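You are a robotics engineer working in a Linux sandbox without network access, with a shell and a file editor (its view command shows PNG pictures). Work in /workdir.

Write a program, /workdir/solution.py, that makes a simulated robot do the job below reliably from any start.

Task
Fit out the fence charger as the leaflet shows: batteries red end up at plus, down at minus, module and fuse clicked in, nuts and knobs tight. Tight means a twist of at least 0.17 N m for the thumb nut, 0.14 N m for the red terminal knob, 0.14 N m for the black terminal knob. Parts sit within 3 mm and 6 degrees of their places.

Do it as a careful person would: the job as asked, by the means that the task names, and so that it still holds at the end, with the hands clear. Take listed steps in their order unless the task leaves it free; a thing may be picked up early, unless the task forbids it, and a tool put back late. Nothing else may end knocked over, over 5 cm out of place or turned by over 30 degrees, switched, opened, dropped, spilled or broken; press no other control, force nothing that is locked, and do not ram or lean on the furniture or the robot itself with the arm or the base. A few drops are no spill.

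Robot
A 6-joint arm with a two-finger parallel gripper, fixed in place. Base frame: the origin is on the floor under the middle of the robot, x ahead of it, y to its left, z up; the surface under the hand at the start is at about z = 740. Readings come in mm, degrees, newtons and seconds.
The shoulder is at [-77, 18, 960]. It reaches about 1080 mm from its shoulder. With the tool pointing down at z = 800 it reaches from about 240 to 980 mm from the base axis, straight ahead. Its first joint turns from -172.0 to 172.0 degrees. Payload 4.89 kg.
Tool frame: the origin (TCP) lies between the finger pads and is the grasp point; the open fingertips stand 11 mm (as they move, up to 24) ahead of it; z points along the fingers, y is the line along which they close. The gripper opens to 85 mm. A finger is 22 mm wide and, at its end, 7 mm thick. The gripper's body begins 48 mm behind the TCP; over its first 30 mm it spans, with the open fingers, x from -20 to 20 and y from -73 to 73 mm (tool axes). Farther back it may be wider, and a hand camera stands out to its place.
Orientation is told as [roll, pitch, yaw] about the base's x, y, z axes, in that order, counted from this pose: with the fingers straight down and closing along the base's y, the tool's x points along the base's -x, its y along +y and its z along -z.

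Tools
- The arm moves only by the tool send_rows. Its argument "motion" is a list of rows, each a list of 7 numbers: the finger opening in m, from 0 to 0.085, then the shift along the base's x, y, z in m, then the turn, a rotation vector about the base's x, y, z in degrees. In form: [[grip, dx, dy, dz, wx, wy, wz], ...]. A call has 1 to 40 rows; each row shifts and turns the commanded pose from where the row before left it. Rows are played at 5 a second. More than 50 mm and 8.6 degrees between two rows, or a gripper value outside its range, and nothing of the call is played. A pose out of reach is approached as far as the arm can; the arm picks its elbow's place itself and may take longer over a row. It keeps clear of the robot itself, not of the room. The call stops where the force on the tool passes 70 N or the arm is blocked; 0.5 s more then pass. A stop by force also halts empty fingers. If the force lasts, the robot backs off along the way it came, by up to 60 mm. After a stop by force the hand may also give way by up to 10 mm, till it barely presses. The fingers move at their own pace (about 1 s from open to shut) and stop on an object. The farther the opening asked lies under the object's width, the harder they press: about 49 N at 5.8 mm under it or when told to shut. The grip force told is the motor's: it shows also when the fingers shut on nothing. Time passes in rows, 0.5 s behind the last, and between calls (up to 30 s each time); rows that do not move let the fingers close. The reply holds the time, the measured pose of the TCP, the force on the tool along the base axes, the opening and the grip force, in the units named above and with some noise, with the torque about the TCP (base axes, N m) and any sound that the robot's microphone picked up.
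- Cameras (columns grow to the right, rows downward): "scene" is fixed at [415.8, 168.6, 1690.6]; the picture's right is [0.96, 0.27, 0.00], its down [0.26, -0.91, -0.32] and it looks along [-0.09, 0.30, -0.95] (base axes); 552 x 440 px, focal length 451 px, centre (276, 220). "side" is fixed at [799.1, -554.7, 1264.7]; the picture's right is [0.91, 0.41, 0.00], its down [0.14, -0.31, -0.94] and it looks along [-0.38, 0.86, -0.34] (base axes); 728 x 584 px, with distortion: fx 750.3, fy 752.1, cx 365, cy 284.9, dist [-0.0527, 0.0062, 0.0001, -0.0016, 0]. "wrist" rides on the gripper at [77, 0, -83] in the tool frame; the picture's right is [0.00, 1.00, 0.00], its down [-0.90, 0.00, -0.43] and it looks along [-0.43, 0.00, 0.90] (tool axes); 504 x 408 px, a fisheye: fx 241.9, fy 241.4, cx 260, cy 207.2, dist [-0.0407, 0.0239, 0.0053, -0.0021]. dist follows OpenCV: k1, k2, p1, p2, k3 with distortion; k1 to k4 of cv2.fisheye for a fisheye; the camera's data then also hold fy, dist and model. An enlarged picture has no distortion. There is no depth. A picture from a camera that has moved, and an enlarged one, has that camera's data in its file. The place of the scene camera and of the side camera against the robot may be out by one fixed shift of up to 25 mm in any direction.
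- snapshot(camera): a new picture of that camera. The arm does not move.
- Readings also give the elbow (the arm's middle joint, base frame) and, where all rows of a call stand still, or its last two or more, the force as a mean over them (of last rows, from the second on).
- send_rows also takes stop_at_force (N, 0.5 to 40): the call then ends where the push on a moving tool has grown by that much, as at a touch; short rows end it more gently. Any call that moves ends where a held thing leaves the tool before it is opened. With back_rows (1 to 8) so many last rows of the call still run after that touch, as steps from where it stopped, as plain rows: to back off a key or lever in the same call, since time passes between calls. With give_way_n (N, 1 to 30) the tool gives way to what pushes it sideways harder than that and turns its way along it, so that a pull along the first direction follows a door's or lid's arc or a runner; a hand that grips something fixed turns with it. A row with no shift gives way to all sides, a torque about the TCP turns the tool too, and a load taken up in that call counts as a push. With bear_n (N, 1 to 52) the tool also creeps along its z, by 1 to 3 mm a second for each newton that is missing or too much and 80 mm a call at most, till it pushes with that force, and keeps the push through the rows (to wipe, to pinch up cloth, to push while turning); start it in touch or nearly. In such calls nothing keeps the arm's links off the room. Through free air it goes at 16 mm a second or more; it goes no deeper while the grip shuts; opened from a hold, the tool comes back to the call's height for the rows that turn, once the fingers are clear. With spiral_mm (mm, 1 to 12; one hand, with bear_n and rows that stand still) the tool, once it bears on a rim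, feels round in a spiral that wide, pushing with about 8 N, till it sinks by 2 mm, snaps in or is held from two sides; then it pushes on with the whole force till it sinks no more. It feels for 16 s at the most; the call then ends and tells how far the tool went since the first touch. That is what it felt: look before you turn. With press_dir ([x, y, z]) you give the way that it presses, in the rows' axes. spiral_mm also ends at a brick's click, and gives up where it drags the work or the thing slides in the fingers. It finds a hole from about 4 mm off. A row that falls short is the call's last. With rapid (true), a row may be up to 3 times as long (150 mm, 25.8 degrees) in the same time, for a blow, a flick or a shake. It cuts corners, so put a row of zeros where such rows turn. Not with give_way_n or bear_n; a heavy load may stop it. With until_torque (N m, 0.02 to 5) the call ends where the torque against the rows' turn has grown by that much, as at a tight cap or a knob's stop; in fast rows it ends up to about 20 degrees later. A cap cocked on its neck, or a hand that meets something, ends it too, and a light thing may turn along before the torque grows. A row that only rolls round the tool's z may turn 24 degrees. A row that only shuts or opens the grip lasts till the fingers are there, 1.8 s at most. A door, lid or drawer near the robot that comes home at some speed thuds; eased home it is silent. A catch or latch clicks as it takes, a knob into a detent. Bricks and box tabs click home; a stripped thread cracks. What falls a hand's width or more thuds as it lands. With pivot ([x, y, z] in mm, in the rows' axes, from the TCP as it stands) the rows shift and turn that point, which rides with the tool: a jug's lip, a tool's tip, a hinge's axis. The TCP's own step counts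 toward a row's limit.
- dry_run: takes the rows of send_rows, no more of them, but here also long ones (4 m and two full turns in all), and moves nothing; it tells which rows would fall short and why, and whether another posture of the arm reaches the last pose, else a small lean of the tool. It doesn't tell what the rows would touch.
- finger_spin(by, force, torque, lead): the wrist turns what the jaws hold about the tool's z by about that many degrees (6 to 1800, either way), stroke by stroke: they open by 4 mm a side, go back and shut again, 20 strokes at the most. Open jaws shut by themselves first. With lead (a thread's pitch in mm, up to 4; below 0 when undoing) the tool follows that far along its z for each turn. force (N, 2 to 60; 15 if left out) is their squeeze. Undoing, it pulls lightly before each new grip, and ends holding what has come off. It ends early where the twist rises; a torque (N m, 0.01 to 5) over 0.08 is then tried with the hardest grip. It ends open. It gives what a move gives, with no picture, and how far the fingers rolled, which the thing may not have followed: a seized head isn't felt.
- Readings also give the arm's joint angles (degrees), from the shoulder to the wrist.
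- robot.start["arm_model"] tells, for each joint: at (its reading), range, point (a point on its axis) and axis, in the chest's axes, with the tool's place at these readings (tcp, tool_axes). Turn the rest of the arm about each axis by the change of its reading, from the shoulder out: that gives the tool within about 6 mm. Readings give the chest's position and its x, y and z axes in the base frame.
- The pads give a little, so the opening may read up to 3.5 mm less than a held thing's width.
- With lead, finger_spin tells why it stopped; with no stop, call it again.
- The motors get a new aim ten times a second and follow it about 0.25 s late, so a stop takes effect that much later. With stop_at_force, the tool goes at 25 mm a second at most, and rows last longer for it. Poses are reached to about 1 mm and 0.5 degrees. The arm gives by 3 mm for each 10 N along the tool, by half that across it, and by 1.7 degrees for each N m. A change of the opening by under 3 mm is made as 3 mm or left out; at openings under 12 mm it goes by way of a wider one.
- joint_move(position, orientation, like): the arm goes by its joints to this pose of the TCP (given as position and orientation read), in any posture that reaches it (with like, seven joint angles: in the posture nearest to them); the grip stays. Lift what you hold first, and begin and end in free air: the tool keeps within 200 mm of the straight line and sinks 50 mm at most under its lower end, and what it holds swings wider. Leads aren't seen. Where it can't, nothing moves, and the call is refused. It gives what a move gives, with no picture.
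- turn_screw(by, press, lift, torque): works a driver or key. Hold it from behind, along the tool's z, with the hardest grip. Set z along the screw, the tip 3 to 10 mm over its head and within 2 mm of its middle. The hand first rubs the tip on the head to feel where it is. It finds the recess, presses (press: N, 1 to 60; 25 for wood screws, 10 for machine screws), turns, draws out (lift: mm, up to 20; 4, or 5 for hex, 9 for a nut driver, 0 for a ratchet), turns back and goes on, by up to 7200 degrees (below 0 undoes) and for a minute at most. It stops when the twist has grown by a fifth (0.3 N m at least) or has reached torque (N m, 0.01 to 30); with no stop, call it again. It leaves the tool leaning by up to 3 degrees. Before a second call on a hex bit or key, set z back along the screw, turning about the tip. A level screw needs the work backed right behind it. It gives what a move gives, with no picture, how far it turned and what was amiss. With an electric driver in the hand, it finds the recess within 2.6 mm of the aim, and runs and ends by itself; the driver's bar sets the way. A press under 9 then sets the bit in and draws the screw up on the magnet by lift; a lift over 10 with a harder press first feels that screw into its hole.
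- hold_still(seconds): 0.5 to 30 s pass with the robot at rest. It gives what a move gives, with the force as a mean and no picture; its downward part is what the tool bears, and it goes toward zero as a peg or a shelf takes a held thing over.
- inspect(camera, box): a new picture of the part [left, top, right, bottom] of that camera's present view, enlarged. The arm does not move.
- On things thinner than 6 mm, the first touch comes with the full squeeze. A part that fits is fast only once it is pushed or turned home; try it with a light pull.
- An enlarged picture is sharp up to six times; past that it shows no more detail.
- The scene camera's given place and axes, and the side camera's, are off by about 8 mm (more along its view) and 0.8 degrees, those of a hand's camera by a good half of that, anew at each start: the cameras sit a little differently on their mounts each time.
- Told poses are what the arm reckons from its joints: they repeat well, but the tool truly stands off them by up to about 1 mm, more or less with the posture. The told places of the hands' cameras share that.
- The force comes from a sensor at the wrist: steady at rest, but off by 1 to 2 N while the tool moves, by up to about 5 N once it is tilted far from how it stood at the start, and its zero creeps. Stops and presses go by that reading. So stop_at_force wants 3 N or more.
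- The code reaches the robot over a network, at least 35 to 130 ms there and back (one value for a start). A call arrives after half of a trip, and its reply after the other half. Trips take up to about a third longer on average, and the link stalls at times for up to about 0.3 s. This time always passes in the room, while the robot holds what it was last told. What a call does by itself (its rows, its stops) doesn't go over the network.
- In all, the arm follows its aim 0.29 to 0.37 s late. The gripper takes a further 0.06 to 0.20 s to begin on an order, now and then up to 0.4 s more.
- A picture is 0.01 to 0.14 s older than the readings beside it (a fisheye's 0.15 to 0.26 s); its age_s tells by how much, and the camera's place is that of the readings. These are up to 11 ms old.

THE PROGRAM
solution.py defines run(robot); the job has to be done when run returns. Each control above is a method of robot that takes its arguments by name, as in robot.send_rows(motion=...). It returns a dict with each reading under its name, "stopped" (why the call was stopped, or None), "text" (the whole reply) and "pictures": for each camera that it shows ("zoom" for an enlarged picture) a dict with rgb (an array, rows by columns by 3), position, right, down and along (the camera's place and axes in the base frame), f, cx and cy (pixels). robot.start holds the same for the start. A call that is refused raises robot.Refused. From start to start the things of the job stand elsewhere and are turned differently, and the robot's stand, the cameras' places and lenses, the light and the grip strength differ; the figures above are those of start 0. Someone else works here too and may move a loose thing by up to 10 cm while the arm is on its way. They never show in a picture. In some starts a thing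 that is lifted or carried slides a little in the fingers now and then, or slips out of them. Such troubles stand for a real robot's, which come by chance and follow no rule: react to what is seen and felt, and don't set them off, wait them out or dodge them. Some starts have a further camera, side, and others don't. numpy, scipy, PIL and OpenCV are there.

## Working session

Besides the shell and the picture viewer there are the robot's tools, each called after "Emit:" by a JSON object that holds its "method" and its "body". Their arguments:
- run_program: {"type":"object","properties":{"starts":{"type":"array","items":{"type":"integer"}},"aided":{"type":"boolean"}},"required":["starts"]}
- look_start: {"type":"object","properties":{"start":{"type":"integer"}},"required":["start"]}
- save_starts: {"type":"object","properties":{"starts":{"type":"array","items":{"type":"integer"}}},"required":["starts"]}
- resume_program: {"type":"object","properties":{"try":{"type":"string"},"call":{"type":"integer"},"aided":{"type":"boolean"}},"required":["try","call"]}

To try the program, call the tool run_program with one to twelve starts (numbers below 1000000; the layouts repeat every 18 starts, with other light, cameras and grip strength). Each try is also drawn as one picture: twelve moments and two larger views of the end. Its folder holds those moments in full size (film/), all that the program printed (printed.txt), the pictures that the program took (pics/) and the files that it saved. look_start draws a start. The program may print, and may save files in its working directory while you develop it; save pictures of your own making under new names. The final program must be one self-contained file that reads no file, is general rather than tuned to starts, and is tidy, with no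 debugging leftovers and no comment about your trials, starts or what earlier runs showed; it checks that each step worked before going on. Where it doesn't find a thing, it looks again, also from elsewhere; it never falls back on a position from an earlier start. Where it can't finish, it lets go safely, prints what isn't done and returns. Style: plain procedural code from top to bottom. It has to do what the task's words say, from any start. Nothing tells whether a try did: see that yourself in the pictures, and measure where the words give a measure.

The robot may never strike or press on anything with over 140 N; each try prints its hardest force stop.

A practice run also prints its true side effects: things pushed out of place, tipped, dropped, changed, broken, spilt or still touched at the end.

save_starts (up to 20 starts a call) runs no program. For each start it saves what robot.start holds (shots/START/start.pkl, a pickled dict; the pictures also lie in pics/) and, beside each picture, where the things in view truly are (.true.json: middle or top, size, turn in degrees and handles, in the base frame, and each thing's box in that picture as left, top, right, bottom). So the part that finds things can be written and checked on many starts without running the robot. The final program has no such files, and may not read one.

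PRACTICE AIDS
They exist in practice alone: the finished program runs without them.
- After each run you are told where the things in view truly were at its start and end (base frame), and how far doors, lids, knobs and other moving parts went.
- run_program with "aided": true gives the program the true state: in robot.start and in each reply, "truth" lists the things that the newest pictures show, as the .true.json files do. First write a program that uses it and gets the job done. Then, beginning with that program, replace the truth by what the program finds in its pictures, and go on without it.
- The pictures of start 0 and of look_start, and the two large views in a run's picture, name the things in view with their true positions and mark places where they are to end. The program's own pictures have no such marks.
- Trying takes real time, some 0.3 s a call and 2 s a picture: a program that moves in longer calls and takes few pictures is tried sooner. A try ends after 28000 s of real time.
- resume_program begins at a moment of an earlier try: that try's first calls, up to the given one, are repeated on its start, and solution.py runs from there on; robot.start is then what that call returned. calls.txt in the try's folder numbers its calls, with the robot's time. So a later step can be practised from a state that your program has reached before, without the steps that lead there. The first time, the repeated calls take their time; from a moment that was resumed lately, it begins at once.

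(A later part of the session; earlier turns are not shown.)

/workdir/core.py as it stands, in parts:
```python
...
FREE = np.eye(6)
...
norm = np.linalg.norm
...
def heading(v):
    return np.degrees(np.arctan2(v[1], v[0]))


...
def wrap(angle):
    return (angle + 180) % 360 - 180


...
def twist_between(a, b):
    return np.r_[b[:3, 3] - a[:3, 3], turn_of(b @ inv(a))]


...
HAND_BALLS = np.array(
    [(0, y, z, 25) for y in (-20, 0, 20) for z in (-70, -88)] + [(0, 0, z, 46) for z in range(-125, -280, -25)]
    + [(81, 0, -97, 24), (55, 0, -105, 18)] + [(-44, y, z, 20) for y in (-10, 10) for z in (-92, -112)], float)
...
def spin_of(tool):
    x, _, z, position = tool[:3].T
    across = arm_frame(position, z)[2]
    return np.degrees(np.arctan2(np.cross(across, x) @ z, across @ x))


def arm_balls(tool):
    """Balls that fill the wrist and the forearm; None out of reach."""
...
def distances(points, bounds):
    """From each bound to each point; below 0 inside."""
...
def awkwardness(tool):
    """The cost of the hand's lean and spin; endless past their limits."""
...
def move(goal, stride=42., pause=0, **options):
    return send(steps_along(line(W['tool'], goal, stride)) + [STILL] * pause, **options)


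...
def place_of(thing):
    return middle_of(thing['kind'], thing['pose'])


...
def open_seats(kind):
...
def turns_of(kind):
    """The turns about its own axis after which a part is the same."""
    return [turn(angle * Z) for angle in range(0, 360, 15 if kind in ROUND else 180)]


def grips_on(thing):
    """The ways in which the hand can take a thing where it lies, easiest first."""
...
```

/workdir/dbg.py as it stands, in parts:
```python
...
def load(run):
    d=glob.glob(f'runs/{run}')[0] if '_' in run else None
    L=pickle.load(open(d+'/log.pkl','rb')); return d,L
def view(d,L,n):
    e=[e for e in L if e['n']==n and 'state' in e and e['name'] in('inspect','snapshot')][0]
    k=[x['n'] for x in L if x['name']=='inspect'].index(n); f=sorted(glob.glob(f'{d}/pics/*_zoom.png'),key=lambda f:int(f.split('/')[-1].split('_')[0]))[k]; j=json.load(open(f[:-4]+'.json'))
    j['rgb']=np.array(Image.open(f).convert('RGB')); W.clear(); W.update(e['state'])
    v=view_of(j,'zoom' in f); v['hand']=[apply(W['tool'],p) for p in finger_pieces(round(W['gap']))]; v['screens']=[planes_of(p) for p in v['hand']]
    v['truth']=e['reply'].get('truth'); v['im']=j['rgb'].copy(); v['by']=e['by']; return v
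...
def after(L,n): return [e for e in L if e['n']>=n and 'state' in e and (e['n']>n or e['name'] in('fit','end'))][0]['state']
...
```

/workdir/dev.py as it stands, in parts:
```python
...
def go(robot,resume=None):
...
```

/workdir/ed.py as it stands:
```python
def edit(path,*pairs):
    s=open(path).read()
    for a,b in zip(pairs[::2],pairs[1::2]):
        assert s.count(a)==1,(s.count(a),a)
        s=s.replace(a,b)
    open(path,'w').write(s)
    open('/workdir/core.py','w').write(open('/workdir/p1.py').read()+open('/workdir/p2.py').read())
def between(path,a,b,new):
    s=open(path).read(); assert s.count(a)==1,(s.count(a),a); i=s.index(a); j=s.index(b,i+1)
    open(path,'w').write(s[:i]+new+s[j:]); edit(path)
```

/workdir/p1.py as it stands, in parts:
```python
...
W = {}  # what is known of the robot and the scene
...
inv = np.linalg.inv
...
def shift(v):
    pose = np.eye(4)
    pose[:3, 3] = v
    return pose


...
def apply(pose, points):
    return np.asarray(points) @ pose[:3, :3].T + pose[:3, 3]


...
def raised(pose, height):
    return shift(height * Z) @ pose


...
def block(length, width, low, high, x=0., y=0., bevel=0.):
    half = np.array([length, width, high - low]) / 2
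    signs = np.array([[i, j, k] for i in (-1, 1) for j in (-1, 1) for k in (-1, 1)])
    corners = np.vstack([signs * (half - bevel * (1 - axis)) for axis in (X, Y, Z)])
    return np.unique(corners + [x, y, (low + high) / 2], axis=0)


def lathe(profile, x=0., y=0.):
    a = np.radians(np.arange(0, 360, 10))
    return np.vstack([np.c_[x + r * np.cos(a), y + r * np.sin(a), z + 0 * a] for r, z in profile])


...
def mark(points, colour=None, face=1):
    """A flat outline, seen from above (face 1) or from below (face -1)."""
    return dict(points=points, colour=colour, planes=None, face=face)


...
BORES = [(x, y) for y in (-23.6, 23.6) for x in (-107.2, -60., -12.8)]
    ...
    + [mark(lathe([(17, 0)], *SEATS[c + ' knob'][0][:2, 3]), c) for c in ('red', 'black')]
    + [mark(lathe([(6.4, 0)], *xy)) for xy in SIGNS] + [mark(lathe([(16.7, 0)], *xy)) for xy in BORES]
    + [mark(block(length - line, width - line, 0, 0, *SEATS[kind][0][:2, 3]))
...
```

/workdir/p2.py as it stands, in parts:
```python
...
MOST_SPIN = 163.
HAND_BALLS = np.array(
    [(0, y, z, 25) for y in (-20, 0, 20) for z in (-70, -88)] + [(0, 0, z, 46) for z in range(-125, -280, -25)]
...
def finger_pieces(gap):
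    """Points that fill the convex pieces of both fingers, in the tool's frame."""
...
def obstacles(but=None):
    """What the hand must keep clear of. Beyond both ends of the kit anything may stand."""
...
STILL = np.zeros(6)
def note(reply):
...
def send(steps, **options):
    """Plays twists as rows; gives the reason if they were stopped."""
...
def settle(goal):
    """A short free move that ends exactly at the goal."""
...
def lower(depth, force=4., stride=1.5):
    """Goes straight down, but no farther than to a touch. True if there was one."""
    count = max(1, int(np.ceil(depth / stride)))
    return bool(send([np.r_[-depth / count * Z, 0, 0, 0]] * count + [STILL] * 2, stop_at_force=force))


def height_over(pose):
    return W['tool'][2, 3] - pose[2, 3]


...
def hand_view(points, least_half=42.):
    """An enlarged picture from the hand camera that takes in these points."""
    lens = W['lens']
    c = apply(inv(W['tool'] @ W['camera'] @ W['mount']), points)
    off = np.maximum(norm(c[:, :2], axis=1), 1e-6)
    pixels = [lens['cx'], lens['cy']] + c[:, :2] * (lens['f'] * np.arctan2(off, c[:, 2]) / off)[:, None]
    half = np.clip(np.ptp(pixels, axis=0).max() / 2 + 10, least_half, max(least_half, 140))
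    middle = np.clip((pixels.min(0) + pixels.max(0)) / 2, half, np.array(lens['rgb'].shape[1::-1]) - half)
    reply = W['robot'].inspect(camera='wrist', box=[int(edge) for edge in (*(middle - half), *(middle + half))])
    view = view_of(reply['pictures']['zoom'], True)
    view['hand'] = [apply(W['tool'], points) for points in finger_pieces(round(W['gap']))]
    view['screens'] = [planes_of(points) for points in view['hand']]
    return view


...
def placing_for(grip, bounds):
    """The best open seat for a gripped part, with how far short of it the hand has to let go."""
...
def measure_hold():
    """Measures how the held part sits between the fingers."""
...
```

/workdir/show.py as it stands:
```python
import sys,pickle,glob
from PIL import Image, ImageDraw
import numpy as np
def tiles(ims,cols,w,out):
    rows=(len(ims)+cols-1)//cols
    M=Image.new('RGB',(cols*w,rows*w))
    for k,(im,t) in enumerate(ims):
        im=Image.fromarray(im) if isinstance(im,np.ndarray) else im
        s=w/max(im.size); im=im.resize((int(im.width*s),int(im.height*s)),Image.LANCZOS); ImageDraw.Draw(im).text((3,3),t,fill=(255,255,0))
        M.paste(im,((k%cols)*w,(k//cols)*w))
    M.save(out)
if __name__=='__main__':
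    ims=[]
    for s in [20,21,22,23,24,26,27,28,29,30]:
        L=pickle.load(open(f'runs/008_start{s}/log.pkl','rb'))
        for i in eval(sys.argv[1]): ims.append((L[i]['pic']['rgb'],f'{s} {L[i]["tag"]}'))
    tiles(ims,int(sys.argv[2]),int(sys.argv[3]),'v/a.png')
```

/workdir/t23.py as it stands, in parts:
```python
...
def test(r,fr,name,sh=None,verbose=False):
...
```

```bash
cd /workdir && cat > t24.py <<'E'
from t23 import *
f4=FREE[[0,1,2,5]]*[[.1],[.1],[.1],[.03]]
a=test(0,f4,'none'); b=test(18.5,f4,'18.5')
for x,p,q in zip(V,a,b):
    if p[0]<.7 or norm(p[1:3])>1.4: print(x['run'],x['n'],x['state']['held']['kind'],'lean',round(np.degrees(np.arccos(-x['state']['tool'][2,2]))),'spin',p[[0,1,2,3,6]],q[[0,1,2,3,6]],(x['truth']['centre']-x['cal'][:3,3])[:2])
for sh in ([5,0,0,0,0,0],[0,8,0,0,0,0],[20,20,0,0,0,5],[-47,30,0,0,0,0]):
    o=test(0,f4,str(sh),np.array(sh,float)); bad=norm(o[:,1:3],axis=1)>3; print('   wrong',bad.sum(),np.sort(o[bad,0])[-8:])
E
time python t24.py
```

```text
none support [0.   0.62 0.77 0.86 0.98 1.  ] rms [0.65 0.6  0.4  0.   0.   0.1 ] max [1.87 1.86 1.25 0.   0.   0.29]
18.5 support [0.26 0.48 0.66 0.78 0.95 1.  ] rms [0.76 0.68 0.49 0.   0.   0.11] max [2.08 2.06 1.61 0.   0.   0.28]
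009_start0 116 battery lean 55 spin [ 0.62 -0.29 -0.16 -0.23  0.07] [ 0.64 -0.29 -0.13 -0.2   0.06] [ 0.15 -0.68]
009_start0 466 nut lean 0 spin [ 0.64 -0.14 -0.48 -0.08 -0.01] [ 0.64 -0.14 -0.48 -0.08 -0.01] [ 0.15 -0.68]
010_start4 36 battery lean 55 spin [ 0.  0.  0.  0. -0.] [ 0.47  0.56 -0.08 -0.    0.01] [ 2.13 -0.16]
010_start4 83 battery lean 45 spin [ 0.3   0.57  0.03 -0.19 -0.08] [ 0.49  0.93 -1.11 -0.11 -0.01] [ 2.13 -0.16]
010_start4 281 nut lean 0 spin [ 0.26 -1.04 -0.88  0.26  0.22] [ 0.26 -1.04 -0.88  0.26  0.22] [ 2.13 -0.16]
010_start6 271 cover lean 0 spin [ 0.6   0.31 -0.15  0.12 -0.11] [ 0.74  1.13  0.13  0.01 -0.2 ] [ 1.18 -1.22]
010_start7 36 battery lean 55 spin [ 0.68 -1.31  0.54  1.25  0.21] [ 0.57 -1.29  0.67  0.96  0.16] [-0.28  1.36]
010_start8 37 battery lean 55 spin [ 0.67  0.08 -0.65  0.55 -0.01] [ 0.67  0.11 -0.39  0.04  0.15] [-0.47 -0.31]
010_start8 59 battery lean 45 spin [ 0.99  1.43 -0.32 -0.45  0.01] [ 0.87  1.52 -0.49 -0.19 -0.06] [-0.47 -0.31]
010_start8 77 battery lean 55 spin [ 0.35  0.11 -0.23 -0.21 -0.03] [ 0.55  0.47 -0.78 -1.61  0.07] [-0.47 -0.31]
010_start8 216 battery lean 45 spin [ 0.98  1.52 -0.67 -0.13  0.02] [ 0.92  1.54 -0.67 -0.12  0.02] [-0.47 -0.31]
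010_start8 411 module lean 0 spin [ 0.97  0.76  1.46  0.43 -0.12] [ 0.97  0.76  1.46  0.43 -0.12] [-0.47  0.69]
010_start9 38 battery lean 55 spin [ 0.66 -1.69 -0.19  0.8  -0.22] [ 0.61 -1.84  0.18  0.96 -0.03] [-0.21  0.17]
010_start9 224 battery lean 55 spin [ 0.66 -0.65 -0.16 -0.1   0.04] [ 0.65 -0.42 -0.05 -0.51 -0.04] [-0.21  0.17]
010_start9 342 battery lean 55 spin [ 0.65 -0.21  0.56  0.18 -0.15] [ 0.59 -0.32  0.68  0.27 -0.21] [-0.21  0.17]
010_start9 366 battery lean 45 spin [ 0.95 -1.67 -0.19 -0.78  0.09] [ 0.75 -1.66 -0.25 -0.9   0.12] [-0.21  0.17]
010_start9 411 battery lean 45 spin [ 0.96 -0.96 -1.25 -0.4   0.24] [ 0.91 -0.99 -1.28 -0.63  0.23] [-0.21  0.17]
010_start9 438 cover lean 0 spin [ 0.89  1.1  -1.86 -0.04 -0.02] [ 0.86  1.32 -1.8  -0.07 -0.06] [-0.21  0.17]
010_start11 38 battery lean 55 spin [ 0.68 -0.25 -0.51  0.74 -0.14] [ 0.56 -0.25 -0.18  0.73 -0.09] [-0.98  0.16]
010_start11 148 battery lean 55 spin [ 0.68  0.03  0.35  0.43 -0.29] [ 0.7  -0.31  0.26  0.73 -0.28] [-0.98  0.16]
010_start11 167 battery lean 45 spin [ 0.93 -1.87 -0.04 -0.59 -0.03] [ 0.82 -2.04  0.11 -0.67 -0.07] [-0.98  0.16]
010_start11 195 battery lean 45 spin [ 0.86 -1.03 -1.56 -0.36  0.06] [ 0.84 -1.06 -1.57 -0.44  0.02] [-0.98  0.16]
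010_start11 234 cover lean 0 spin [ 0.81  1.01 -1.17  0.18 -0.08] [ 0.78  1.1  -1.34  0.31 -0.08] [-0.98  0.16]
[5, 0, 0, 0, 0, 0] support [0.   0.13 0.23 0.42 0.94 0.99] rms [3.51 0.84 0.76 0.   0.   0.16] max [5.82 2.66 2.01 0.   0.   0.48]
   wrong 52 [0.42 0.44 0.44 0.44 0.52 0.59 0.62 0.65]
[0, 8, 0, 0, 0, 0] support [0.   0.03 0.15 0.24 0.72 0.94] rms [0.87 7.18 1.03 0.   0.   0.18] max [2.87 9.39 2.81 0.   0.   0.61]
   wrong 92 [0.47 0.5  0.53 0.55 0.55 0.56 0.59 0.69]
[20, 20, 0, 0, 0, 5] support [0.   0.02 0.07 0.12 0.3  0.42] rms [20.06 20.12  0.5   0.    0.    5.  ] max [21.49 21.43  1.74  0.    0.    5.3 ]
   wrong 97 [0.29 0.29 0.3  0.32 0.32 0.33 0.37 0.42]
[-47, 30, 0, 0, 0, 0] support [0.   0.05 0.1  0.14 0.28 0.34] rms [46.91 30.06  0.64  0.    0.    0.13] max [48.73 32.91  2.7   0.    0.    0.45]
   wrong 97 [0.25 0.25 0.27 0.28 0.3  0.31 0.33 0.34]
real	0m32.626s
user	0m32.763s
sys	0m0.060s
```

```bash
cd /workdir && for s in 11 15 3 8 9; do echo "--- $s"; awk '/== fit \(.module/{f=1} f' runs/010_start$s/log.txt | grep -v -E "stroke|tighten" | cut -c1-120 | head -$([ $s = 11 -o $s = 15 ] && echo 48 || echo 30); done
```

```text
--- 11
364 706s == fit ('module',)
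366 709s module at [634. 332. 755.] 0.77 grip 44 60 1.1 rest False
368 716s   close look [-1.2  1.   0.   0.  -0.  -0.1] 0.94
373 725s   gripped module gap 44.0 force [-0.6 -0.5  0.2] touched False
376 732s   case [0.04 1.56 0.   0.   0.   0.18] 0.73
377 732s   hold [-0.9 -0.6  1.3] [-0.   0.   0.8] 0.91
381 738s   try 0 in by 0.1 force [0.  0.2 1.1] off [-0.5 -0. ] 
386 744s   try 1 in by -0.2 force [-0.7 -2.1  2.5] off [ 0.1 -0.6] 
388 745s   hold [ 0.  -0.3  0.1] [0.  0.1 0.2] 0.95
390 748s   try 2 in by -0.5 force [-0.3 -0.2  0.1] off [ 0.  -0.5] 
395 754s   try 3 in by -0.1 force [-0.5  0.6 -0.1] off [-0.1 -0.5] 
399 760s   try 4 in by 0.3 force [0.1 0.6 0.5] off [0.3 0.4] 
404 766s   try 5 in by 1.0 force [1.2 0.7 2.3] off [0.4 0.6] 
406 768s   hold [-1.7  0.2  0.7] [-0.  -3.5  0. ] 0.9
410 773s   try 6 in by 0.4 force [1.8 2.6 2.7] off [0.1 0.9] 
415 780s   try 7 in by 0.0 force [0.2 0.  2. ] off [-0.8  0. ] 
418 784s   try 8 in by -0.7 force [-0.4 -0.4  0.8] off [ 0.5 -0.2] 
423 790s   try 9 in by -1.5 force [-0.3  0.4  0.4] off [-0.9 -0.6] 
425 791s   hold [ 1.7 -0.1 -1. ] [ 0.   2.9 -0. ] 0.95
427 794s   try 10 in by -0.3 force [-0.2 -0.6  0.7] off [-0.2 -0.3] 
432 800s   try 11 in by -0.1 force [ 0.  -0.2  0.2] off [ 0.6 -0.4] 
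435 805s   try 12 in by -1.1 force [ 0.1 -0.3  1.6] off [-0.   0.5] 
438 809s   try 13 in by 0.5 force [ 0.5 -0.8  0.5] off [ 0.5 -0.1] 
440 810s   hold [-0.4  0.   0.5] [0.  0.1 0. ] 0.97
444 816s   try 14 in by 0.4 force [1.3 1.6 2. ] off [0.7 0.7] 
448 821s   try 15 in by 0.3 force [0.4 0.5 1.3] off [0.3 1. ] 
452 826s   try 16 in by 1.2 force [ 1.  -0.3  1.2] off [0.5 0.4] 
455 830s   try 17 in by 0.6 force [0.  0.8 1.6] off [-0.2  0. ] 
457 832s   hold [-0.3 -0.1  0.1] [ 0.  -0.2 -0. ] 0.97
459 835s   try 18 in by 0.6 force [-2.1 -1.5  1.9] off [-0.9 -0.5] 
461 838s Trying again: the module does not go onto its seat.
464 844s   hold [-2.   0.3  3.1] [-0.  -4.9 -0.1] 0.88
473 860s   case [-1.02 -2.4   0.    0.    0.   -0.33] 0.82
475 864s module at [633. 332. 755.] 0.75 grip 44 60 1.1 rest False
477 870s   close look [-0.9  0.7  0.   0.   0.  -0.2] 0.94
486 884s   gripped module gap 44.0 force [-0.6 -0.5 -0. ] touched False
489 891s   case [0.68 1.88 0.   0.   0.   0.25] 0.7
490 891s   hold [-2.2 -1.2  3.5] [ 0.  -2.3  0.5] 0.87
494 897s   try 0 in by -0.5 force [-0.6 -0.3  0.8] off [-0.5 -0.1] 
499 903s   try 1 in by -0.5 force [-0.3  0.1  0.8] off [-0.2 -0.4] 
501 904s   hold [0.4 0.1 0.1] [0.  0.2 0. ] 0.89
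505 910s   try 2 in by 0.7 force [-1.2 -1.8  1.4] off [-0.3 -1. ] 
510 916s   try 3 in by -0.2 force [ 0.4 -0.3  0.6] off [-0.1  0. ] 
515 923s   try 4 in by 1.0 force [0.1 0.9 2.1] off [0.4 0.3] 
520 929s   try 5 in by -0.2 force [0.6 1.2 0.9] off [0.3 0.3] 
522 930s   hold [-0.2 -0.2  0.1] [0.  0.5 0.2] 0.93
526 936s   try 6 in by 0.9 force [-0.4  0.3  1.9] off [-0.  1.] 
529 940s   try 7 in by -0.0 force [-0.7 -0.7  0.2] off [-0.8 -0.7] 
--- 15
353 651s == fit ('module',)
355 655s module at [520. 398. 755.] 0.87 grip 44 60 2.1 rest False
357 660s   close look [ 0.3 -1.   0.   0.   0.  -0. ] 0.83
366 673s   gripped module gap 44.0 force [-4.6  0.8  0.3] touched False
369 680s   case [0.12 0.66 0.   0.   0.   0.05] 0.83
370 680s   hold [-9.7 -2.3 10.6] [  0.1 -30.6   0.6] 0.78
372 683s   case [-0.04  0.11  0.    0.    0.   -0.05] 0.87
373 683s   hold [ 0.7  0.5 -0.9] [ 0.  0. -0.] 0.65
377 689s   try 0 in by -0.1 force [ 0.2 -0.5  1.5] off [ 0.1 -0.2] 
380 693s   try 1 in by -0.1 force [-0.5  0.2  1.3] off [0.  0.1] 
382 694s   hold [11.2  0.1 -7.3] [-0.  27.7  0.2] 0.94
386 699s   try 2 in by -0.6 force [-1.2 -0.9  0.7] off [-0.   0.1] 
391 705s   try 3 in by 0.5 force [-0.5  0.7  2. ] off [0.2 0.6] 
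396 712s   try 4 in by 0.9 force [ 0.1 -0.2  1.7] off [0.9 1.4] 
401 718s   try 5 in by 0.5 force [1.3 2.3 1.6] off [0.3 0.7] 
403 719s   hold [-0.5  0.2  0.6] [-0.  -0.5 -0.1] 0.89
405 722s   try 6 in by 0.2 force [0.4 0.3 1.5] off [0.4 1.1] 
408 725s   try 7 in by 0.3 force [0.9 0.6 1.2] off [-0.7  0. ] 
413 732s   try 8 in by 0.4 force [-1.2 -2.1  1.9] off [-0.4 -0.8] 
418 737s   try 9 in by -0.6 force [-0.2 -0.2  0.8] off [0.1 0.5] 
420 738s   hold [ 0.1  0.  -0.5] [0.  0.1 0. ] 0.94
423 742s   try 10 in by -0.9 force [-0.6  0.1 -0.2] off [-0.1 -0.4] 
426 746s   try 11 in by 0.2 force [0.1 0.4 1.3] off [ 0.4 -0.6] 
429 750s   try 12 in by 0.1 force [1.1 1.3 1.5] off [0.6 0.5] 
433 755s   try 13 in by 0.2 force [2.5 1.4 1.7] off [1.1 0.6] 
435 756s   hold [-0.4 -0.3  0.4] [-0.  -0.5 -0. ] 0.9
438 760s   try 14 in by 0.1 force [0.1 0.1 1.8] off [0.7 0.9] 
441 764s   try 15 in by 0.4 force [1.  1.2 1. ] off [1.  1.2] 
446 770s   try 16 in by 0.6 force [0.5 0.9 1.4] off [0.4 0.3] 
451 776s   try 17 in by 0.4 force [0.1 0.4 1. ] off [-0.5  0.3] 
453 777s   hold [-0.4  0.1  1. ] [-0.  -0.9 -0. ] 0.87
455 780s   try 18 in by 0.7 force [0.4 1.3 1.4] off [-0.6  0.1] 
457 783s Trying again: the module does not go onto its seat.
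459 788s   hold [ 0.1 -0.2 -1. ] [0.  2.5 0.1] 0.92
466 800s   case [-0.93 -1.32  0.    0.    0.   -0.33] 0.81
468 803s module at [519. 398. 755.] 0.75 grip 44 60 2.1 rest False
470 807s   close look [ 0.4 -1.   0.  -0.   0.   0. ] 0.83
479 821s   gripped module gap 44.0 force [-4.3  0.5  0.5] touched False
482 828s   case [0.64 0.61 0.   0.   0.   0.13] 0.87
483 828s   hold [ 0.8 -1.4  0.4] [-0. -0.  1.] 0.91
487 834s   try 0 in by 1.7 force [-0.2  0.3  1.6] off [0.  0.1] 
488 835s     push 0.1 [0.4 0.  5. ] 
489 836s     push 1.3 [-0.2 -0.2  8.1] 
490 838s     push 2.7 [-0.  -0.   9.2] 
491 840s     push 3.3 [-0.3 -0.3 13.4] 
492 841s     push 4.2 [-0.4  0.3 16.8] 
493 842s     push 4.7 [-0.5  0.1 19.8] 
494 844s     push 8.1 [ 1.4  1.2 17.8] snap
--- 3
309 592s == fit ('module',)
311 595s module at [531. 496. 775.] 0.84 grip 44 60 0.4 rest False
313 598s   close look [ 0.5 -0.1  0.   0.   0.  -0.1] 0.81
317 605s   gripped module gap 44.0 force [-0.6  0.7  0.2] touched False
320 609s   case [-0.06  0.63  0.    0.    0.    0.06] 0.99
321 609s   hold [-1.8 -0.2  2.3] [ 0.  -4.   0.2] 0.76
325 616s   try 0 in by 2.7 force [ 0.3 -0.2  0.7] off [-0.7 -0.2] 
326 617s     push -0.0 [-0.3 -0.8  4.5] 
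327 618s     push 0.1 [-1.  -1.4  8.6] 
328 620s     push 2.3 [1.1 2.  7.4] 
329 622s     push 3.8 [1.8 3.2 8.3] 
330 623s     push 4.3 [ 1.6  0.6 11.7] 
331 625s     push 4.6 [ 0.8  1.9 14.2] 
332 626s     push 5.0 [ 0.1  1.5 17.8] 
333 628s     push 5.9 [-0.6  0.5 21.7] 
334 629s     push 9.1 [-0.7 -0.1 19.3] snap
343 640s   seen module height 4.9 score 0.62
343 640s fitted module 4.9
343 640s == fit ('fuse',)
345 643s fuse at [394. 393. 745.] 1.0 grip 29 45 0.6 rest True
347 648s   close look [-0.5 -1.   0.   0.  -0.  -0.2] 0.91
356 661s   gripped fuse gap 28.8 force [-0.5  0.4  0.2] touched False
359 668s   hold [-2.   0.3  0.1] [ 0.  -1.1  0.3] 0.95
368 683s   case [-0.78 -0.57  0.    0.    0.    0.05] 0.68
370 685s fuse at [303. 463. 745.] 0.99 grip 29 45 0.1 rest True
372 688s   close look [ 0.2 -0.2  0.   0.  -0.   0. ] 0.91
378 698s   gripped fuse gap 28.8 force [-0.6  0.7  0.1] touched False
381 702s   hold [-1.1  0.2  0.7] [ 0.  -1.6  0.4] 0.82
389 716s   case [-0.09 -0.4   0.    0.    0.    0.3 ] 0.68
391 718s fuse at [178. 563. 745.] 0.99 grip 29 45 0.1 rest True
--- 8
395 763s == fit ('module',)
397 766s module at [460. 495. 775.] 0.96 grip 44 60 0.0 rest False
399 769s   close look [ 0.1  0.3  0.   0.   0.  -0. ] 0.82
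408 782s   gripped module gap 44.2 force [-0.5  0.4  1.8] touched False
411 788s   case [ 0.79  0.92  0.    0.    0.   -0.1 ] 0.94
412 788s   hold [ 0.3 -0.4 -0.1] [-0.   1.1 -0.3] 0.84
416 794s   try 0 in by 1.0 force [-0.9 -0.2  0. ] off [-0.8 -0.3] 
421 800s   try 1 in by 1.3 force [-1.1  0.6  1.3] off [-0.9 -0.9] 
422 802s     push -0.0 [-3.4 -0.8  5.5] 
423 803s     push 0.4 [-2.6 -0.5  8.6] 
424 805s     push 3.2 [-3.9 -1.9  8.8] 
425 806s     push 3.2 [-4.  -2.8 11.4] 
426 808s     push 4.3 [-4.1 -3.4 13.8] 
427 809s     push 8.3 [-4.3 -2.8 12.7] snap
432 815s   seen module height -0.1 score 0.85
432 815s fitted module -0.1
432 815s == fit ('fuse',)
434 818s fuse at [357. 325. 745.] 0.99 grip 29 45 0.1 rest True
436 820s   close look [-0.5  0.6  0.  -0.  -0.  -0. ] 0.91
445 834s   gripped fuse gap 28.8 force [-0.2  0.   0.4] touched False
448 840s   hold [-0.2  0.6  0.3] [ 0.  -0.4 -0.3] 0.88
457 854s   case [-1.12 -1.34  0.    0.    0.    0.08] 0.84
459 856s fuse at [ 90. 605. 745.] 0.99 grip 29 45 0.5 rest False
461 859s   close look [0.2 0.1 0.  0.  0.  0. ] 0.87
465 867s   gripped fuse gap 28.8 force [-0.   1.1 -0. ] touched False
468 875s   case [ 0.62 -0.92  0.    0.    0.   -0.12] 0.94
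469 875s   hold [ 1.   0.7 -2.2] [ 0.   0.7 -0.2] 0.77
473 880s   try 0 in by -1.6 force [-0.2 -0.1  0.2] off [-0.3  0.2] 
478 886s   try 1 in by -1.2 force [0.1 0.  1.1] off [0.1 0.1] 
480 887s   hold [-2.2  0.6  0.8] [ 0.  -2.6 -0.1] 0.91
--- 9
589 1170s == fit ('module',)
591 1173s module at [672. 618. 755.] 0.88 grip 44 52 2.0 rest True
593 1176s   close look [ 0.6 -0.8  0.  -0.  -0.  -0.1] 0.69
601 1188s   gripped module gap 44.0 force [ 0.5 -0.6  0.1] touched False
604 1196s   hold [-1.5  0.2  1.4] [0.  1.  0.2] 0.73
612 1209s   case [-0.44 -0.48  0.    0.    0.   -0.09] 0.79
614 1211s module at [372. 509. 755.] 0.86 grip 44 60 0.1 rest True
616 1214s   close look [0.1 0.9 0.  0.  0.  0.1] 0.71
622 1224s   gripped module gap 44.0 force [ 0.8 -1.   0.6] touched False
625 1227s   hold [ 0.1  0.4 -0.5] [-0. -0. -0.] 0.96
634 1242s   case [ 0.3  -0.08  0.    0.    0.    0.  ] 0.8
636 1244s module at [258. 558. 755.] 0.84 grip 44 60 0.1 rest True
638 1247s   close look [ 0.2  0.5  0.  -0.   0.   0.1] 0.75
647 1260s   gripped module gap 44.0 force [ 1.1 -1.2  0.8] touched False
650 1264s   hold [-1.8  0.4  1.1] [0.  0.3 0.2] 0.54
661 1280s   case [-0.16 -0.24  0.    0.    0.   -0.05] 0.83
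663 1283s module at [343. 535. 755.] 0.84 grip 44 60 0.1 rest True
665 1285s   close look [ 0.3  0.3  0.  -0.   0.   0.1] 0.73
672 1296s   gripped module gap 44.0 force [ 1.1 -0.7  0.7] touched False
675 1301s   hold [-0.3  0.4  0.2] [ 0.  -0.1  0.2] 0.86
683 1314s   case [-0.06  0.14  0.    0.    0.   -0.05] 0.84
685 1317s module at [550. 353. 755.] 0.79 grip 44 60 0.1 rest True
687 1320s   close look [0.  0.2 0.  0.  0.  0. ] 0.68
695 1332s   gripped module gap 44.0 force [ 0.9 -0.9 -0.6] touched False
698 1337s   hold [-0.3 -0.2  0.7] [-0.   0.1  0.1] 0.73
706 1350s   case [0.16 0.19 0.   0.   0.   0.01] 0.83
708 1353s module at [258. 558. 755.] 0.85 grip 44 60 0.1 rest True
710 1355s   close look [ 0.1  0.8  0.   0.  -0.   0.1] 0.72
719 1369s   gripped module gap 44.0 force [ 1.7 -0.8 -0.3] touched False
722 1373s   hold [-2.1  0.8 16.5] [-0.2 41.   0.5] 0.68
```

```bash
cd /workdir && python - <<'E'
from ed import *
edit('p1.py'," + [mark(lathe([(16.7, 0)], *xy)) for xy in BORES]","")
edit('p2.py',"view['hand'] = [apply(W['tool'], points) for points in finger_pieces(round(W['gap']))]","view['hand'] = [apply(W['tool'], points) for points in finger_pieces(round(W['gap'])) + [PALM]]",
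"HAND_BALLS = np.array(","PALM = block(42, 80, -100, -48)\nHAND_BALLS = np.array(")
edit('dbg.py',"for p in finger_pieces(round(W['gap']))]","for p in finger_pieces(round(W['gap']))+[PALM]]")
E
cat > res.py <<'E'
import pickle,numpy as np,core
from core import *
def restore(p,run,n):
    L=pickle.load(open(f'/workdir/runs/{run}/log.pkl','rb'))
    s=[e for e in L if e['n']>=n and 'state' in e and (e['n']>n or e['name'] in('fit','end'))][0]['state']
    last=[e for e in L if e['n']<=n and e['name']=='send_rows'][-1]
    here=[e for e in L if e['n']<=n and 'state' in e][-1]['state']
    W.clear(); W.update(here)
    W['robot']=p; W['lens']=pickle.load(open(f'/workdir/shots/{int(run.split("start")[1])%18}/start.pkl','rb'))['pictures']['wrist']
    for t in W['things']: t['view']=None
    send([STILL]*2)
    return L
E
cat > solution.py <<'E'
import sys; sys.path.insert(0,'/workdir')
import dev,res,core
from core import *
def test(p):
    res.restore(p,'010_start11',377)
    measure_hold()
    placing=placing_for(W['held'],obstacles()); entry=10
    goal=W['case']@shift([1.5,2,0])@placing['seat']@W['held']['hold']
    print('lean',np.degrees(np.arccos(-goal[2,2])))
    settle(raised(goal,entry+3.5)); lower(entry+3.5,4.5); print('touch',height_over(goal))
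    rows=[[W['opening']/1000,0,0,0,0,0,0]]*3
    r=note(p.send_rows(motion=rows,bear_n=30,spiral_mm=4,press_dir=[0,0,-1])); print(r['text']); print(height_over(goal),apply(inv(W['case']),W['tool'][:3,3])-apply(inv(W['case']),goal[:3,3]))
    r=note(p.send_rows(motion=rows)); print(r['text'][:400])
def run(robot): dev.go(robot,test)
E
sed -n 375,379p runs/010_start11/calls.txt | cut -c1-200
```

```text
375 731.8 s send_rows
376 732.0 s inspect
377 732.2 s inspect
378 733.8 s send_rows
379 735.0 s send_rows
```

Emit:
{"method": "resume_program", "body": {"try": "010_start11", "call": 377, "aided": true}}

```text
start 11: the program ran to its end; ended at 752 s after 8 calls; force stops 0; side effects: fence pulse is still touched; picture: runs/011_start11/film.png
truly, at the start (base frame, mm): fence charger case middle [419.0, 622.0, 785.0], turned -33.0 degrees; battery middle [114.0, 784.0, 762.0], turned -45.0 degrees; battery middle [153.0, 743.0, 762.0], turned -45.0 degrees; battery middle [192.0, 703.0, 762.0], turned -45.0 degrees; battery middle [179.0, 849.0, 762.0], turned -45.0 degrees; battery middle [219.0, 809.0, 762.0], turned -45.0 degrees; battery middle [257.0, 768.0, 762.0], turned -45.0 degrees; battery cover middle [479.0, 245.0, 761.0], turned -175.0 degrees; thumb nut middle [324.0, 526.0, 747.0], turned -44.0 degrees; thumb nut middle [264.0, 455.0, 747.0], turned -2.0 degrees; red terminal knob middle [274.0, 364.0, 751.0], turned 140.0 degrees; black terminal knob middle [388.0, 453.0, 751.0], turned 177.0 degrees; pulse module middle [638.0, 331.0, 755.0], turned -100.0 degrees; blade fuse middle [523.0, 417.0, 762.0], turned -45.0 degrees; leaflet middle [634.0, 716.0, 873.0], turned -42.0 degrees
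truly, at the end (base frame, mm): fence charger case middle [420.0, 622.0, 785.0], turned -33.0 degrees; battery middle [421.0, 649.0, 779.0], turned -174.0 degrees; battery middle [318.0, 661.0, 779.0], turned 168.0 degrees; battery middle [382.0, 674.0, 779.0], turned 142.0 degrees; battery middle [356.0, 635.0, 779.0], turned -172.0 degrees; battery middle [343.0, 701.0, 779.0], turned 111.0 degrees; battery middle [396.0, 610.0, 779.0], turned 145.0 degrees; battery cover middle [370.0, 655.0, 809.0], turned 147.0 degrees; thumb nut middle [433.0, 614.0, 821.0], turned -54.0 degrees; thumb nut middle [306.0, 697.0, 821.0], turned -4.0 degrees; red terminal knob middle [274.0, 364.0, 751.0], turned 140.0 degrees; black terminal knob middle [388.0, 453.0, 751.0], turned 177.0 degrees; pulse module middle [534.0, 583.0, 804.0], turned 147.0 degrees; blade fuse middle [523.0, 417.0, 762.0], turned -45.0 degrees; leaflet middle [634.0, 716.0, 873.0], turned -42.0 degrees; pillar middle [852.0, 265.0, 834.0], turned -45.0 degrees
lean 55.112256014002234
touch 10.014072525000188
clock: 750.3
position: [523.4, 567.2, 824.0]
orientation: [-1.8, -63.8, 58.1]
wrist_force: [0.2, 1.3, 2.2]
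mean force: [-0.75, -1.84, 12.56]
wrist_torque: [-0.13, 0.26, 0.21]
finger_gap: 44.0
grip_force: 58.9
joint angles: [33.5, 52.6, 0.0, 110.4, 225.0, 69.8, -11.3]
elbow: [337.8, 192.0, 1218.2]
joints allow a turn about the tool's z of: [180.0, -160.0]
the tool went since the first touch: [-4.6, -5.1, -9.4]
chest position: [0.1, -0.0, 960.1]
chest axes: [[1.0, 0.0, 0.0], [0.0, 1.0, 0.0], [0.0, 0.0, 1.0]]
stopped in row 3: it sank and bears again, or is held from two sides; the commanded pose is now the measured one
0.21407252500023333 [-0.77 -7.64  0.21]
clock: 751.7
position: [523.4, 567.2, 824.0]
orientation: [-1.8, -63.7, 58.1]
wrist_force: [2.1, 0.1, 2.0]
mean force: [1.34, 0.65, 2.02]
wrist_torque: [-0.21, 0.2, 0.34]
finger_gap: 44.0
grip_force: 58.4
joint angles: [33.5, 52.6, 0.0, 110.4, 224.9, 69.9, -11.3]
elbow: [337.8, 192.0, 1218.2]
joints allow a turn about the tool's z of: [180.0, -160.0]
chest position: [0.1, -0.0, 960.1]
chest axes: 
calls 8 clock 751.7 real 583 cpu 1
```

```bash
cd /workdir && ls runs/011_start11 runs/011_start11/film && python - <<'E'
from dbg import *
d,L=load('011_start11')
for e in L:
    r=e.get('reply',{})
    if 'position' in r: print(e['n'],e['name'],e.get('args'),r['position'],r['orientation'],r.get('heard'),[ (t['centre'],t['tilt']) for t in r.get('truth') or [] if 'pulse' in t['name']])
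E
```

```text
runs/011_start11:
calls.txt
film
film.png
log.pkl
log.txt
pics
printed.txt
solution.py

runs/011_start11/film:
00_0s.png
01_28s.png
02_68s.png
03_94s.png
04_127s.png
05_186s.png
06_239s.png
07_330s.png
08_407s.png
09_504s.png
10_695s.png
11_752s.png
1 send_rows {} [526.8, 569.8, 879.9] [0.4, -55.1, 55.9] None [([535.0, 583.0, 857.0], 0)]
3 send_rows {} [528.8, 573.1, 837.0] [-1.2, -55.4, 57.2] None [([538.0, 586.0, 814.0], 1)]
4 send_rows {} [527.6, 573.0, 837.2] [-1.0, -54.9, 57.6] None [([536.0, 586.0, 814.0], 0)]
5 send_rows {} [528.6, 573.1, 837.3] [-1.9, -54.7, 57.8] None [([537.0, 586.0, 815.0], 1)]
6 send_rows {'stop_at_force': 4.5} [528.1, 572.9, 833.8] [-1.7, -54.7, 57.7] None [([537.0, 586.0, 811.0], 1)]
7 send_rows {'bear_n': 30, 'spiral_mm': 4, 'press_dir': [0, 0, -1]} [523.4, 567.2, 824.0] [-1.8, -63.8, 58.1] None [([534.0, 583.0, 804.0], 8)]
8 send_rows {} [523.4, 567.2, 824.0] [-1.8, -63.7, 58.1] None [([534.0, 583.0, 804.0], 8)]
```

View /workdir/runs/011_start11/film.png

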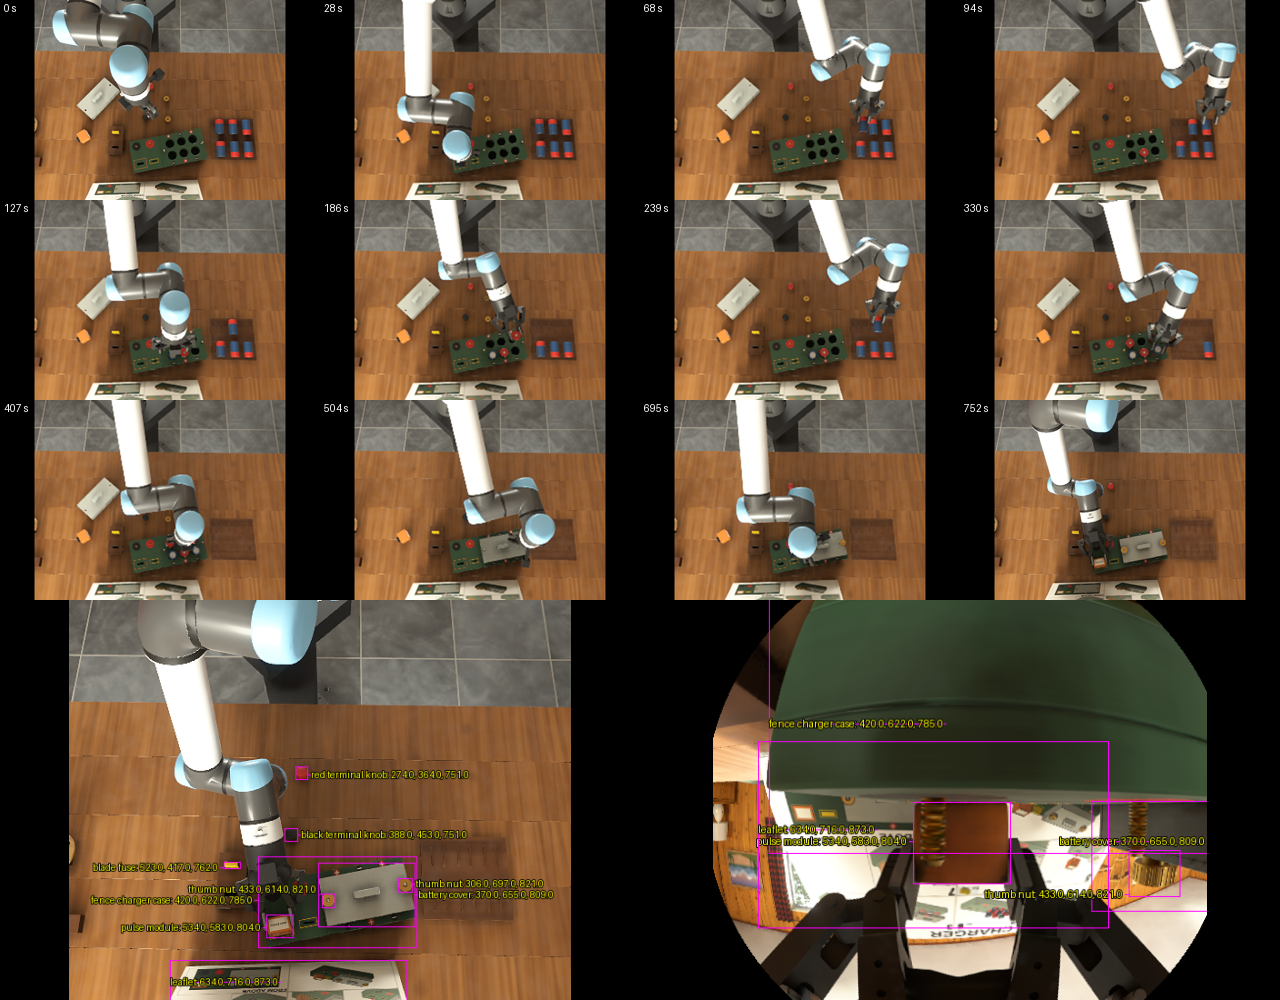

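```bash
cd /workdir && cat > solution.py <<'E'
import sys; sys.path.insert(0,'/workdir')
import dev,res,core
from core import *
def test(p):
    res.restore(p,'010_start11',377)
    measure_hold()
    placing=placing_for(W['held'],obstacles()); entry=10
    for off in ([0,4],[4,0],[0,-3],[0,2.2],[-2.5,0],[0,-1.6],[1.6,0],[0,1.1],[0,0]):
        goal=W['case']@shift([*off,0])@placing['seat']@W['held']['hold']
        settle(raised(goal,entry+3.5)); zero=W['force']; W['heard']=''
        lower(entry+2,13,1.5); 
        print(off,'in by',round(entry-height_over(goal),1),(W['force']-zero).round(1),(W['case'][:3,:3].T@twist_between(goal,W['tool'])[:3])[:2].round(1),twist_between(goal,W['tool'])[3:].round(1),W['heard'])
        if 'snap' in W['heard']: break
        move(raised(W['tool'],entry+6-height_over(goal)),10,pause=2); core.print=lambda *a:print(*a); measure_hold()
def run(robot): dev.go(robot,test)
E
```

```text
(no output)
```

Emit:
{"method": "resume_program", "body": {"try": "010_start11", "call": 377, "aided": true}}

```text
start 11: the program ran to its end; ended at 793 s after 48 calls; force stops 0; side effects: fence pulse is still touched; picture: runs/012_start11/film.png
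truly, at the start (base frame, mm): fence charger case middle [419.0, 622.0, 785.0], turned -33.0 degrees; battery middle [114.0, 784.0, 762.0], turned -45.0 degrees; battery middle [153.0, 743.0, 762.0], turned -45.0 degrees; battery middle [192.0, 703.0, 762.0], turned -45.0 degrees; battery middle [179.0, 849.0, 762.0], turned -45.0 degrees; battery middle [219.0, 809.0, 762.0], turned -45.0 degrees; battery middle [257.0, 768.0, 762.0], turned -45.0 degrees; battery cover middle [479.0, 245.0, 761.0], turned -175.0 degrees; thumb nut middle [324.0, 526.0, 747.0], turned -44.0 degrees; thumb nut middle [264.0, 455.0, 747.0], turned -2.0 degrees; red terminal knob middle [274.0, 364.0, 751.0], turned 140.0 degrees; black terminal knob middle [388.0, 453.0, 751.0], turned 177.0 degrees; pulse module middle [638.0, 331.0, 755.0], turned -100.0 degrees; blade fuse middle [523.0, 417.0, 762.0], turned -45.0 degrees; leaflet middle [634.0, 716.0, 873.0], turned -42.0 degrees
truly, at the end (base frame, mm): fence charger case middle [420.0, 622.0, 785.0], turned -33.0 degrees; battery cover middle [370.0, 655.0, 809.0], turned 147.0 degrees; thumb nut middle [433.0, 613.0, 821.0], turned -54.0 degrees; thumb nut middle [306.0, 697.0, 821.0], turned -4.0 degrees; red terminal knob middle [274.0, 364.0, 751.0], turned 140.0 degrees; black terminal knob middle [388.0, 453.0, 751.0], turned 177.0 degrees; pulse module middle [535.0, 586.0, 811.0], turned 146.0 degrees; blade fuse middle [523.0, 417.0, 762.0], turned -45.0 degrees; leaflet middle [634.0, 716.0, 873.0], turned -42.0 degrees
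[0, 4] in by -0.9 [0.1 0.2 1.4] [ 0.2 -0.4] [ 0.2 -0.2  0. ] 
  hold [0.2 0.1 0.1] [0.  0.1 0.1] 0.96
[4, 0] in by -0.4 [0.6 0.  2. ] [-0.6 -0.2] [ 0.3 -0.5 -0.1] 
  hold [-0.2  0.  -0.3] [ 0. -0. -0.] 0.96
[0, -3] in by 2.7 [ 0.8  1.5 10.6] [0.1 1.3] [ 0.6 -0.8 -0. ] 
  hold [ 3.9 -0.6 -2.7] [0.  7.8 0. ] 0.77
[0, 2.2] in by 1.2 [ 0.2 -0.3  2.1] [ 0.4 -1.1] [ 0.9 -0.4 -0.1] 
  hold [-4.2  0.5  3.3] [-0.  -8.6 -0. ] 0.94
[-2.5, 0] in by 0.6 [ 0.3 -2.4  1.8] [ 1.4 -0.6] [ 0.  -0.2 -0.1] 
  hold [-0.3 -0.2  0. ] [-0.  -0.4 -0. ] 0.97
[0, -1.6] in by 3.7 [-0.3  0.1 10.6] [0.3 0.4] [ 0.5 -0.5  0. ] 
  hold [-1.3  0.2  1. ] [-0.  -4.1  0. ] 0.91
[1.6, 0] in by 0.8 [0.1 0.2 2.5] [-0.6 -0. ] [ 0.8 -0.5  0.1] 
  hold [-0.2 -0.2  0.1] [ 0.  -0.2 -0.1] 0.91
[0, 1.1] in by 3.0 [-0.4  0.2 11.2] [ 0.2 -0.8] [ 0.5 -0.4  0.2] 
  hold [-0.2  0.1 -0.4] [-0.   0.1 -0.1] 0.9
[0, 0] in by 2.7 [-0.8 -0.8 11.2] [0.1 0.8] [ 0.2 -0.3 -0.2] 
  hold [0.2 0.2 0.3] [-0. -0. -0.] 0.89
calls 48 clock 793.0 real 84 cpu 1
```

```bash
cd /workdir && cat > t25.py <<'E'
from dbg import *
import core
def why(tool,gap,bounds,names=None):
    arm=arm_balls(tool)
    if arm is None: return 'reach'
    balls=np.vstack([np.c_[apply(tool,HAND_BALLS[:,:3]),HAND_BALLS[:,3]],arm]); d=distances(balls[:,:3],bounds)-balls[:,3]
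    i,j=np.unravel_index(d.argmin(),d.shape)
    pts=apply(tool,np.vstack(finger_pieces(round(gap)))); e=distances(pts,bounds); k,l=np.unravel_index(e.argmin(),e.shape)
    return f'ball{j}-b{i}{(2*bounds[1][i]).round()} {d.min():.1f} finger-b{k}{(2*bounds[1][k]).round()} {e.min():.1f}'
def study(run,n,kind):
    d,L=load(run); W.clear(); W.update(after(L,n)); th=max([t for t in W['things'] if t['kind']==kind],key=lambda t:t['score'])
    print('==',run,n,place_of(th),'case y toward robot:',W['case'][:3,1]@(W['shoulder']-W['case'][:3,3])>0,'axis heading rel',wrap(heading(th['pose'][:3,2])-heading(W['shoulder']-place_of(th))).round())
    b=obstacles(but=th)
    for g in grips_on(th):
        s=''
        for seat in open_seats(kind)[:1]:
            for t in turns_of(kind):
                tool=W['case']@seat@t@g['hold']; back=-tool[:3,2]; lean=np.degrees(np.arccos(back[2]))
                if lean<80: s+=f"\n      lean {lean:.0f} aside {wrap(heading(back)-heading(W['shoulder']-tool[:3,3])):.0f} spin {spin_of(tool):.0f} awk {awkwardness(tool):.1f} "+why(tool,g['width']+6,b)
        if s: print('  grip',g['width'],round(g['cost'],1),'lean',np.degrees(np.arccos(-g['tool'][2,2])).round(),'spin',round(spin_of(g['tool'])),s)
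if __name__=='__main__':
    study('010_start3',370,'fuse'); study('010_start9',614,'module')
E
python t25.py; grep -n "fuse at\|module at" runs/010_start15/log.txt | tail -4; grep -v "case\|hold" runs/010_start5/log.txt | sed -n 18,50p | cut -c1-120
```

```text
== 010_start3 370 [302.89 463.08 744.64] case y toward robot: False axis heading rel 0.0
  grip 29 0.1 lean 45.0 spin -17 
      lean 45 aside 174 spin -2 awk inf reach
      lean 45 aside -6 spin 176 awk inf ball0-b19[24. 24. 10.] 25.0 finger-b19[24. 24. 10.] -2.9
  grip 29 0.1 lean 35.0 spin -18 
      lean 55 aside 174 spin -2 awk inf reach
      lean 55 aside -6 spin 176 awk inf ball0-b17[172.  92.  26.] 16.4 finger-b17[172.  92.  26.] -5.4
  grip 29 0.8 lean 35.0 spin 162 
      lean 55 aside 174 spin 178 awk inf reach
      lean 55 aside -6 spin -4 awk 0.0 ball4-b17[172.  92.  26.] 16.4 finger-b17[172.  92.  26.] -5.4
  grip 29 0.8 lean 45.0 spin 163 
      lean 45 aside 174 spin 178 awk inf reach
      lean 45 aside -6 spin -4 awk 0.0 ball4-b19[24. 24. 10.] 25.0 finger-b19[24. 24. 10.] -2.9
== 010_start9 614 [372.16 509.16 755.24] case y toward robot: False axis heading rel -1.0
  grip 44 0.1 lean 45.0 spin -13 
      lean 45 aside -176 spin -8 awk inf reach
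      lean 45 aside 4 spin 167 awk inf ball17-b4[ 6.  6. 16.] 47.5 finger-b0[300. 124.  48.] 16.4
  grip 44 0.1 lean 35.0 spin -14 
      lean 55 aside -176 spin -6 awk inf reach
      lean 55 aside 4 spin 169 awk inf ball2-b4[ 6.  6. 16.] 35.7 finger-b0[300. 124.  48.] 15.5
202:599 997s fuse at [ 99. 480. 744.] 0.96 grip 29 45 0.1 rest True
207:618 1026s fuse at [176. 524. 744.] 0.98 grip 29 45 0.1 rest True
212:642 1061s fuse at [243. 480. 744.] 0.99 grip 29 45 0.1 rest True
217:660 1088s fuse at [177. 524. 744.] 0.98 grip 29 45 0.1 rest True
61 116s battery at [549. 517. 761.] 0.96 grip 33 49 0.9 rest False
63 120s   close look [ 2.3  0.6  0.  -0.  -0.  -0. ] 0.51
67 127s   gripped battery gap 32.8 force [-0.8  0.9 -0.9] touched False
75 145s   try 0 in by 28.3 force [-0.1  0.2  0.1] off [-0.2  0. ] 
78 148s   seen battery height 0.9 score 0.88
78 148s fitted battery 0.9
78 148s == fit ('battery',)
80 154s battery at [641. 461. 761.] 0.85 grip 33 41 1.1 rest True
82 157s   close look [0.3 1.  0.  0.  0.  0.5] 0.79
91 169s   gripped battery gap 32.8 force [0.  0.8 0.2] touched False
103 195s battery at [380. 106. 756.] 0.86 grip 33 49 0.1 rest True
105 198s   close look [-0.9  0.4  0.   0.   0.  -0. ] 0.79
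114 210s   gripped battery gap 32.5 force [-0.2  0.7  0.4] touched False
130 233s battery at [317. 291. 756.] 0.88 grip 59.6 75.6 2.4 rest True
132 237s   close look [ 1.6  0.2  0.  -0.  -0.   0.5] 0.9
136 245s   gripped battery gap 61.6 force [0.  0.5 0.9] touched False
152 268s Trying again: there is no room to grip the battery.
156 274s Trying again: there is no room to grip the battery.
160 280s Trying again: there is no room to grip the battery.
164 286s Trying again: there is no room to grip the battery.
168 292s Trying again: there is no room to grip the battery.
168 292s Stopped: the battery could not be fitted.
170 295s not done: ['battery', 'battery', 'battery', 'cover', 'nut', 'nut', 'module', 'fuse', 'red knob', 'black knob']
```

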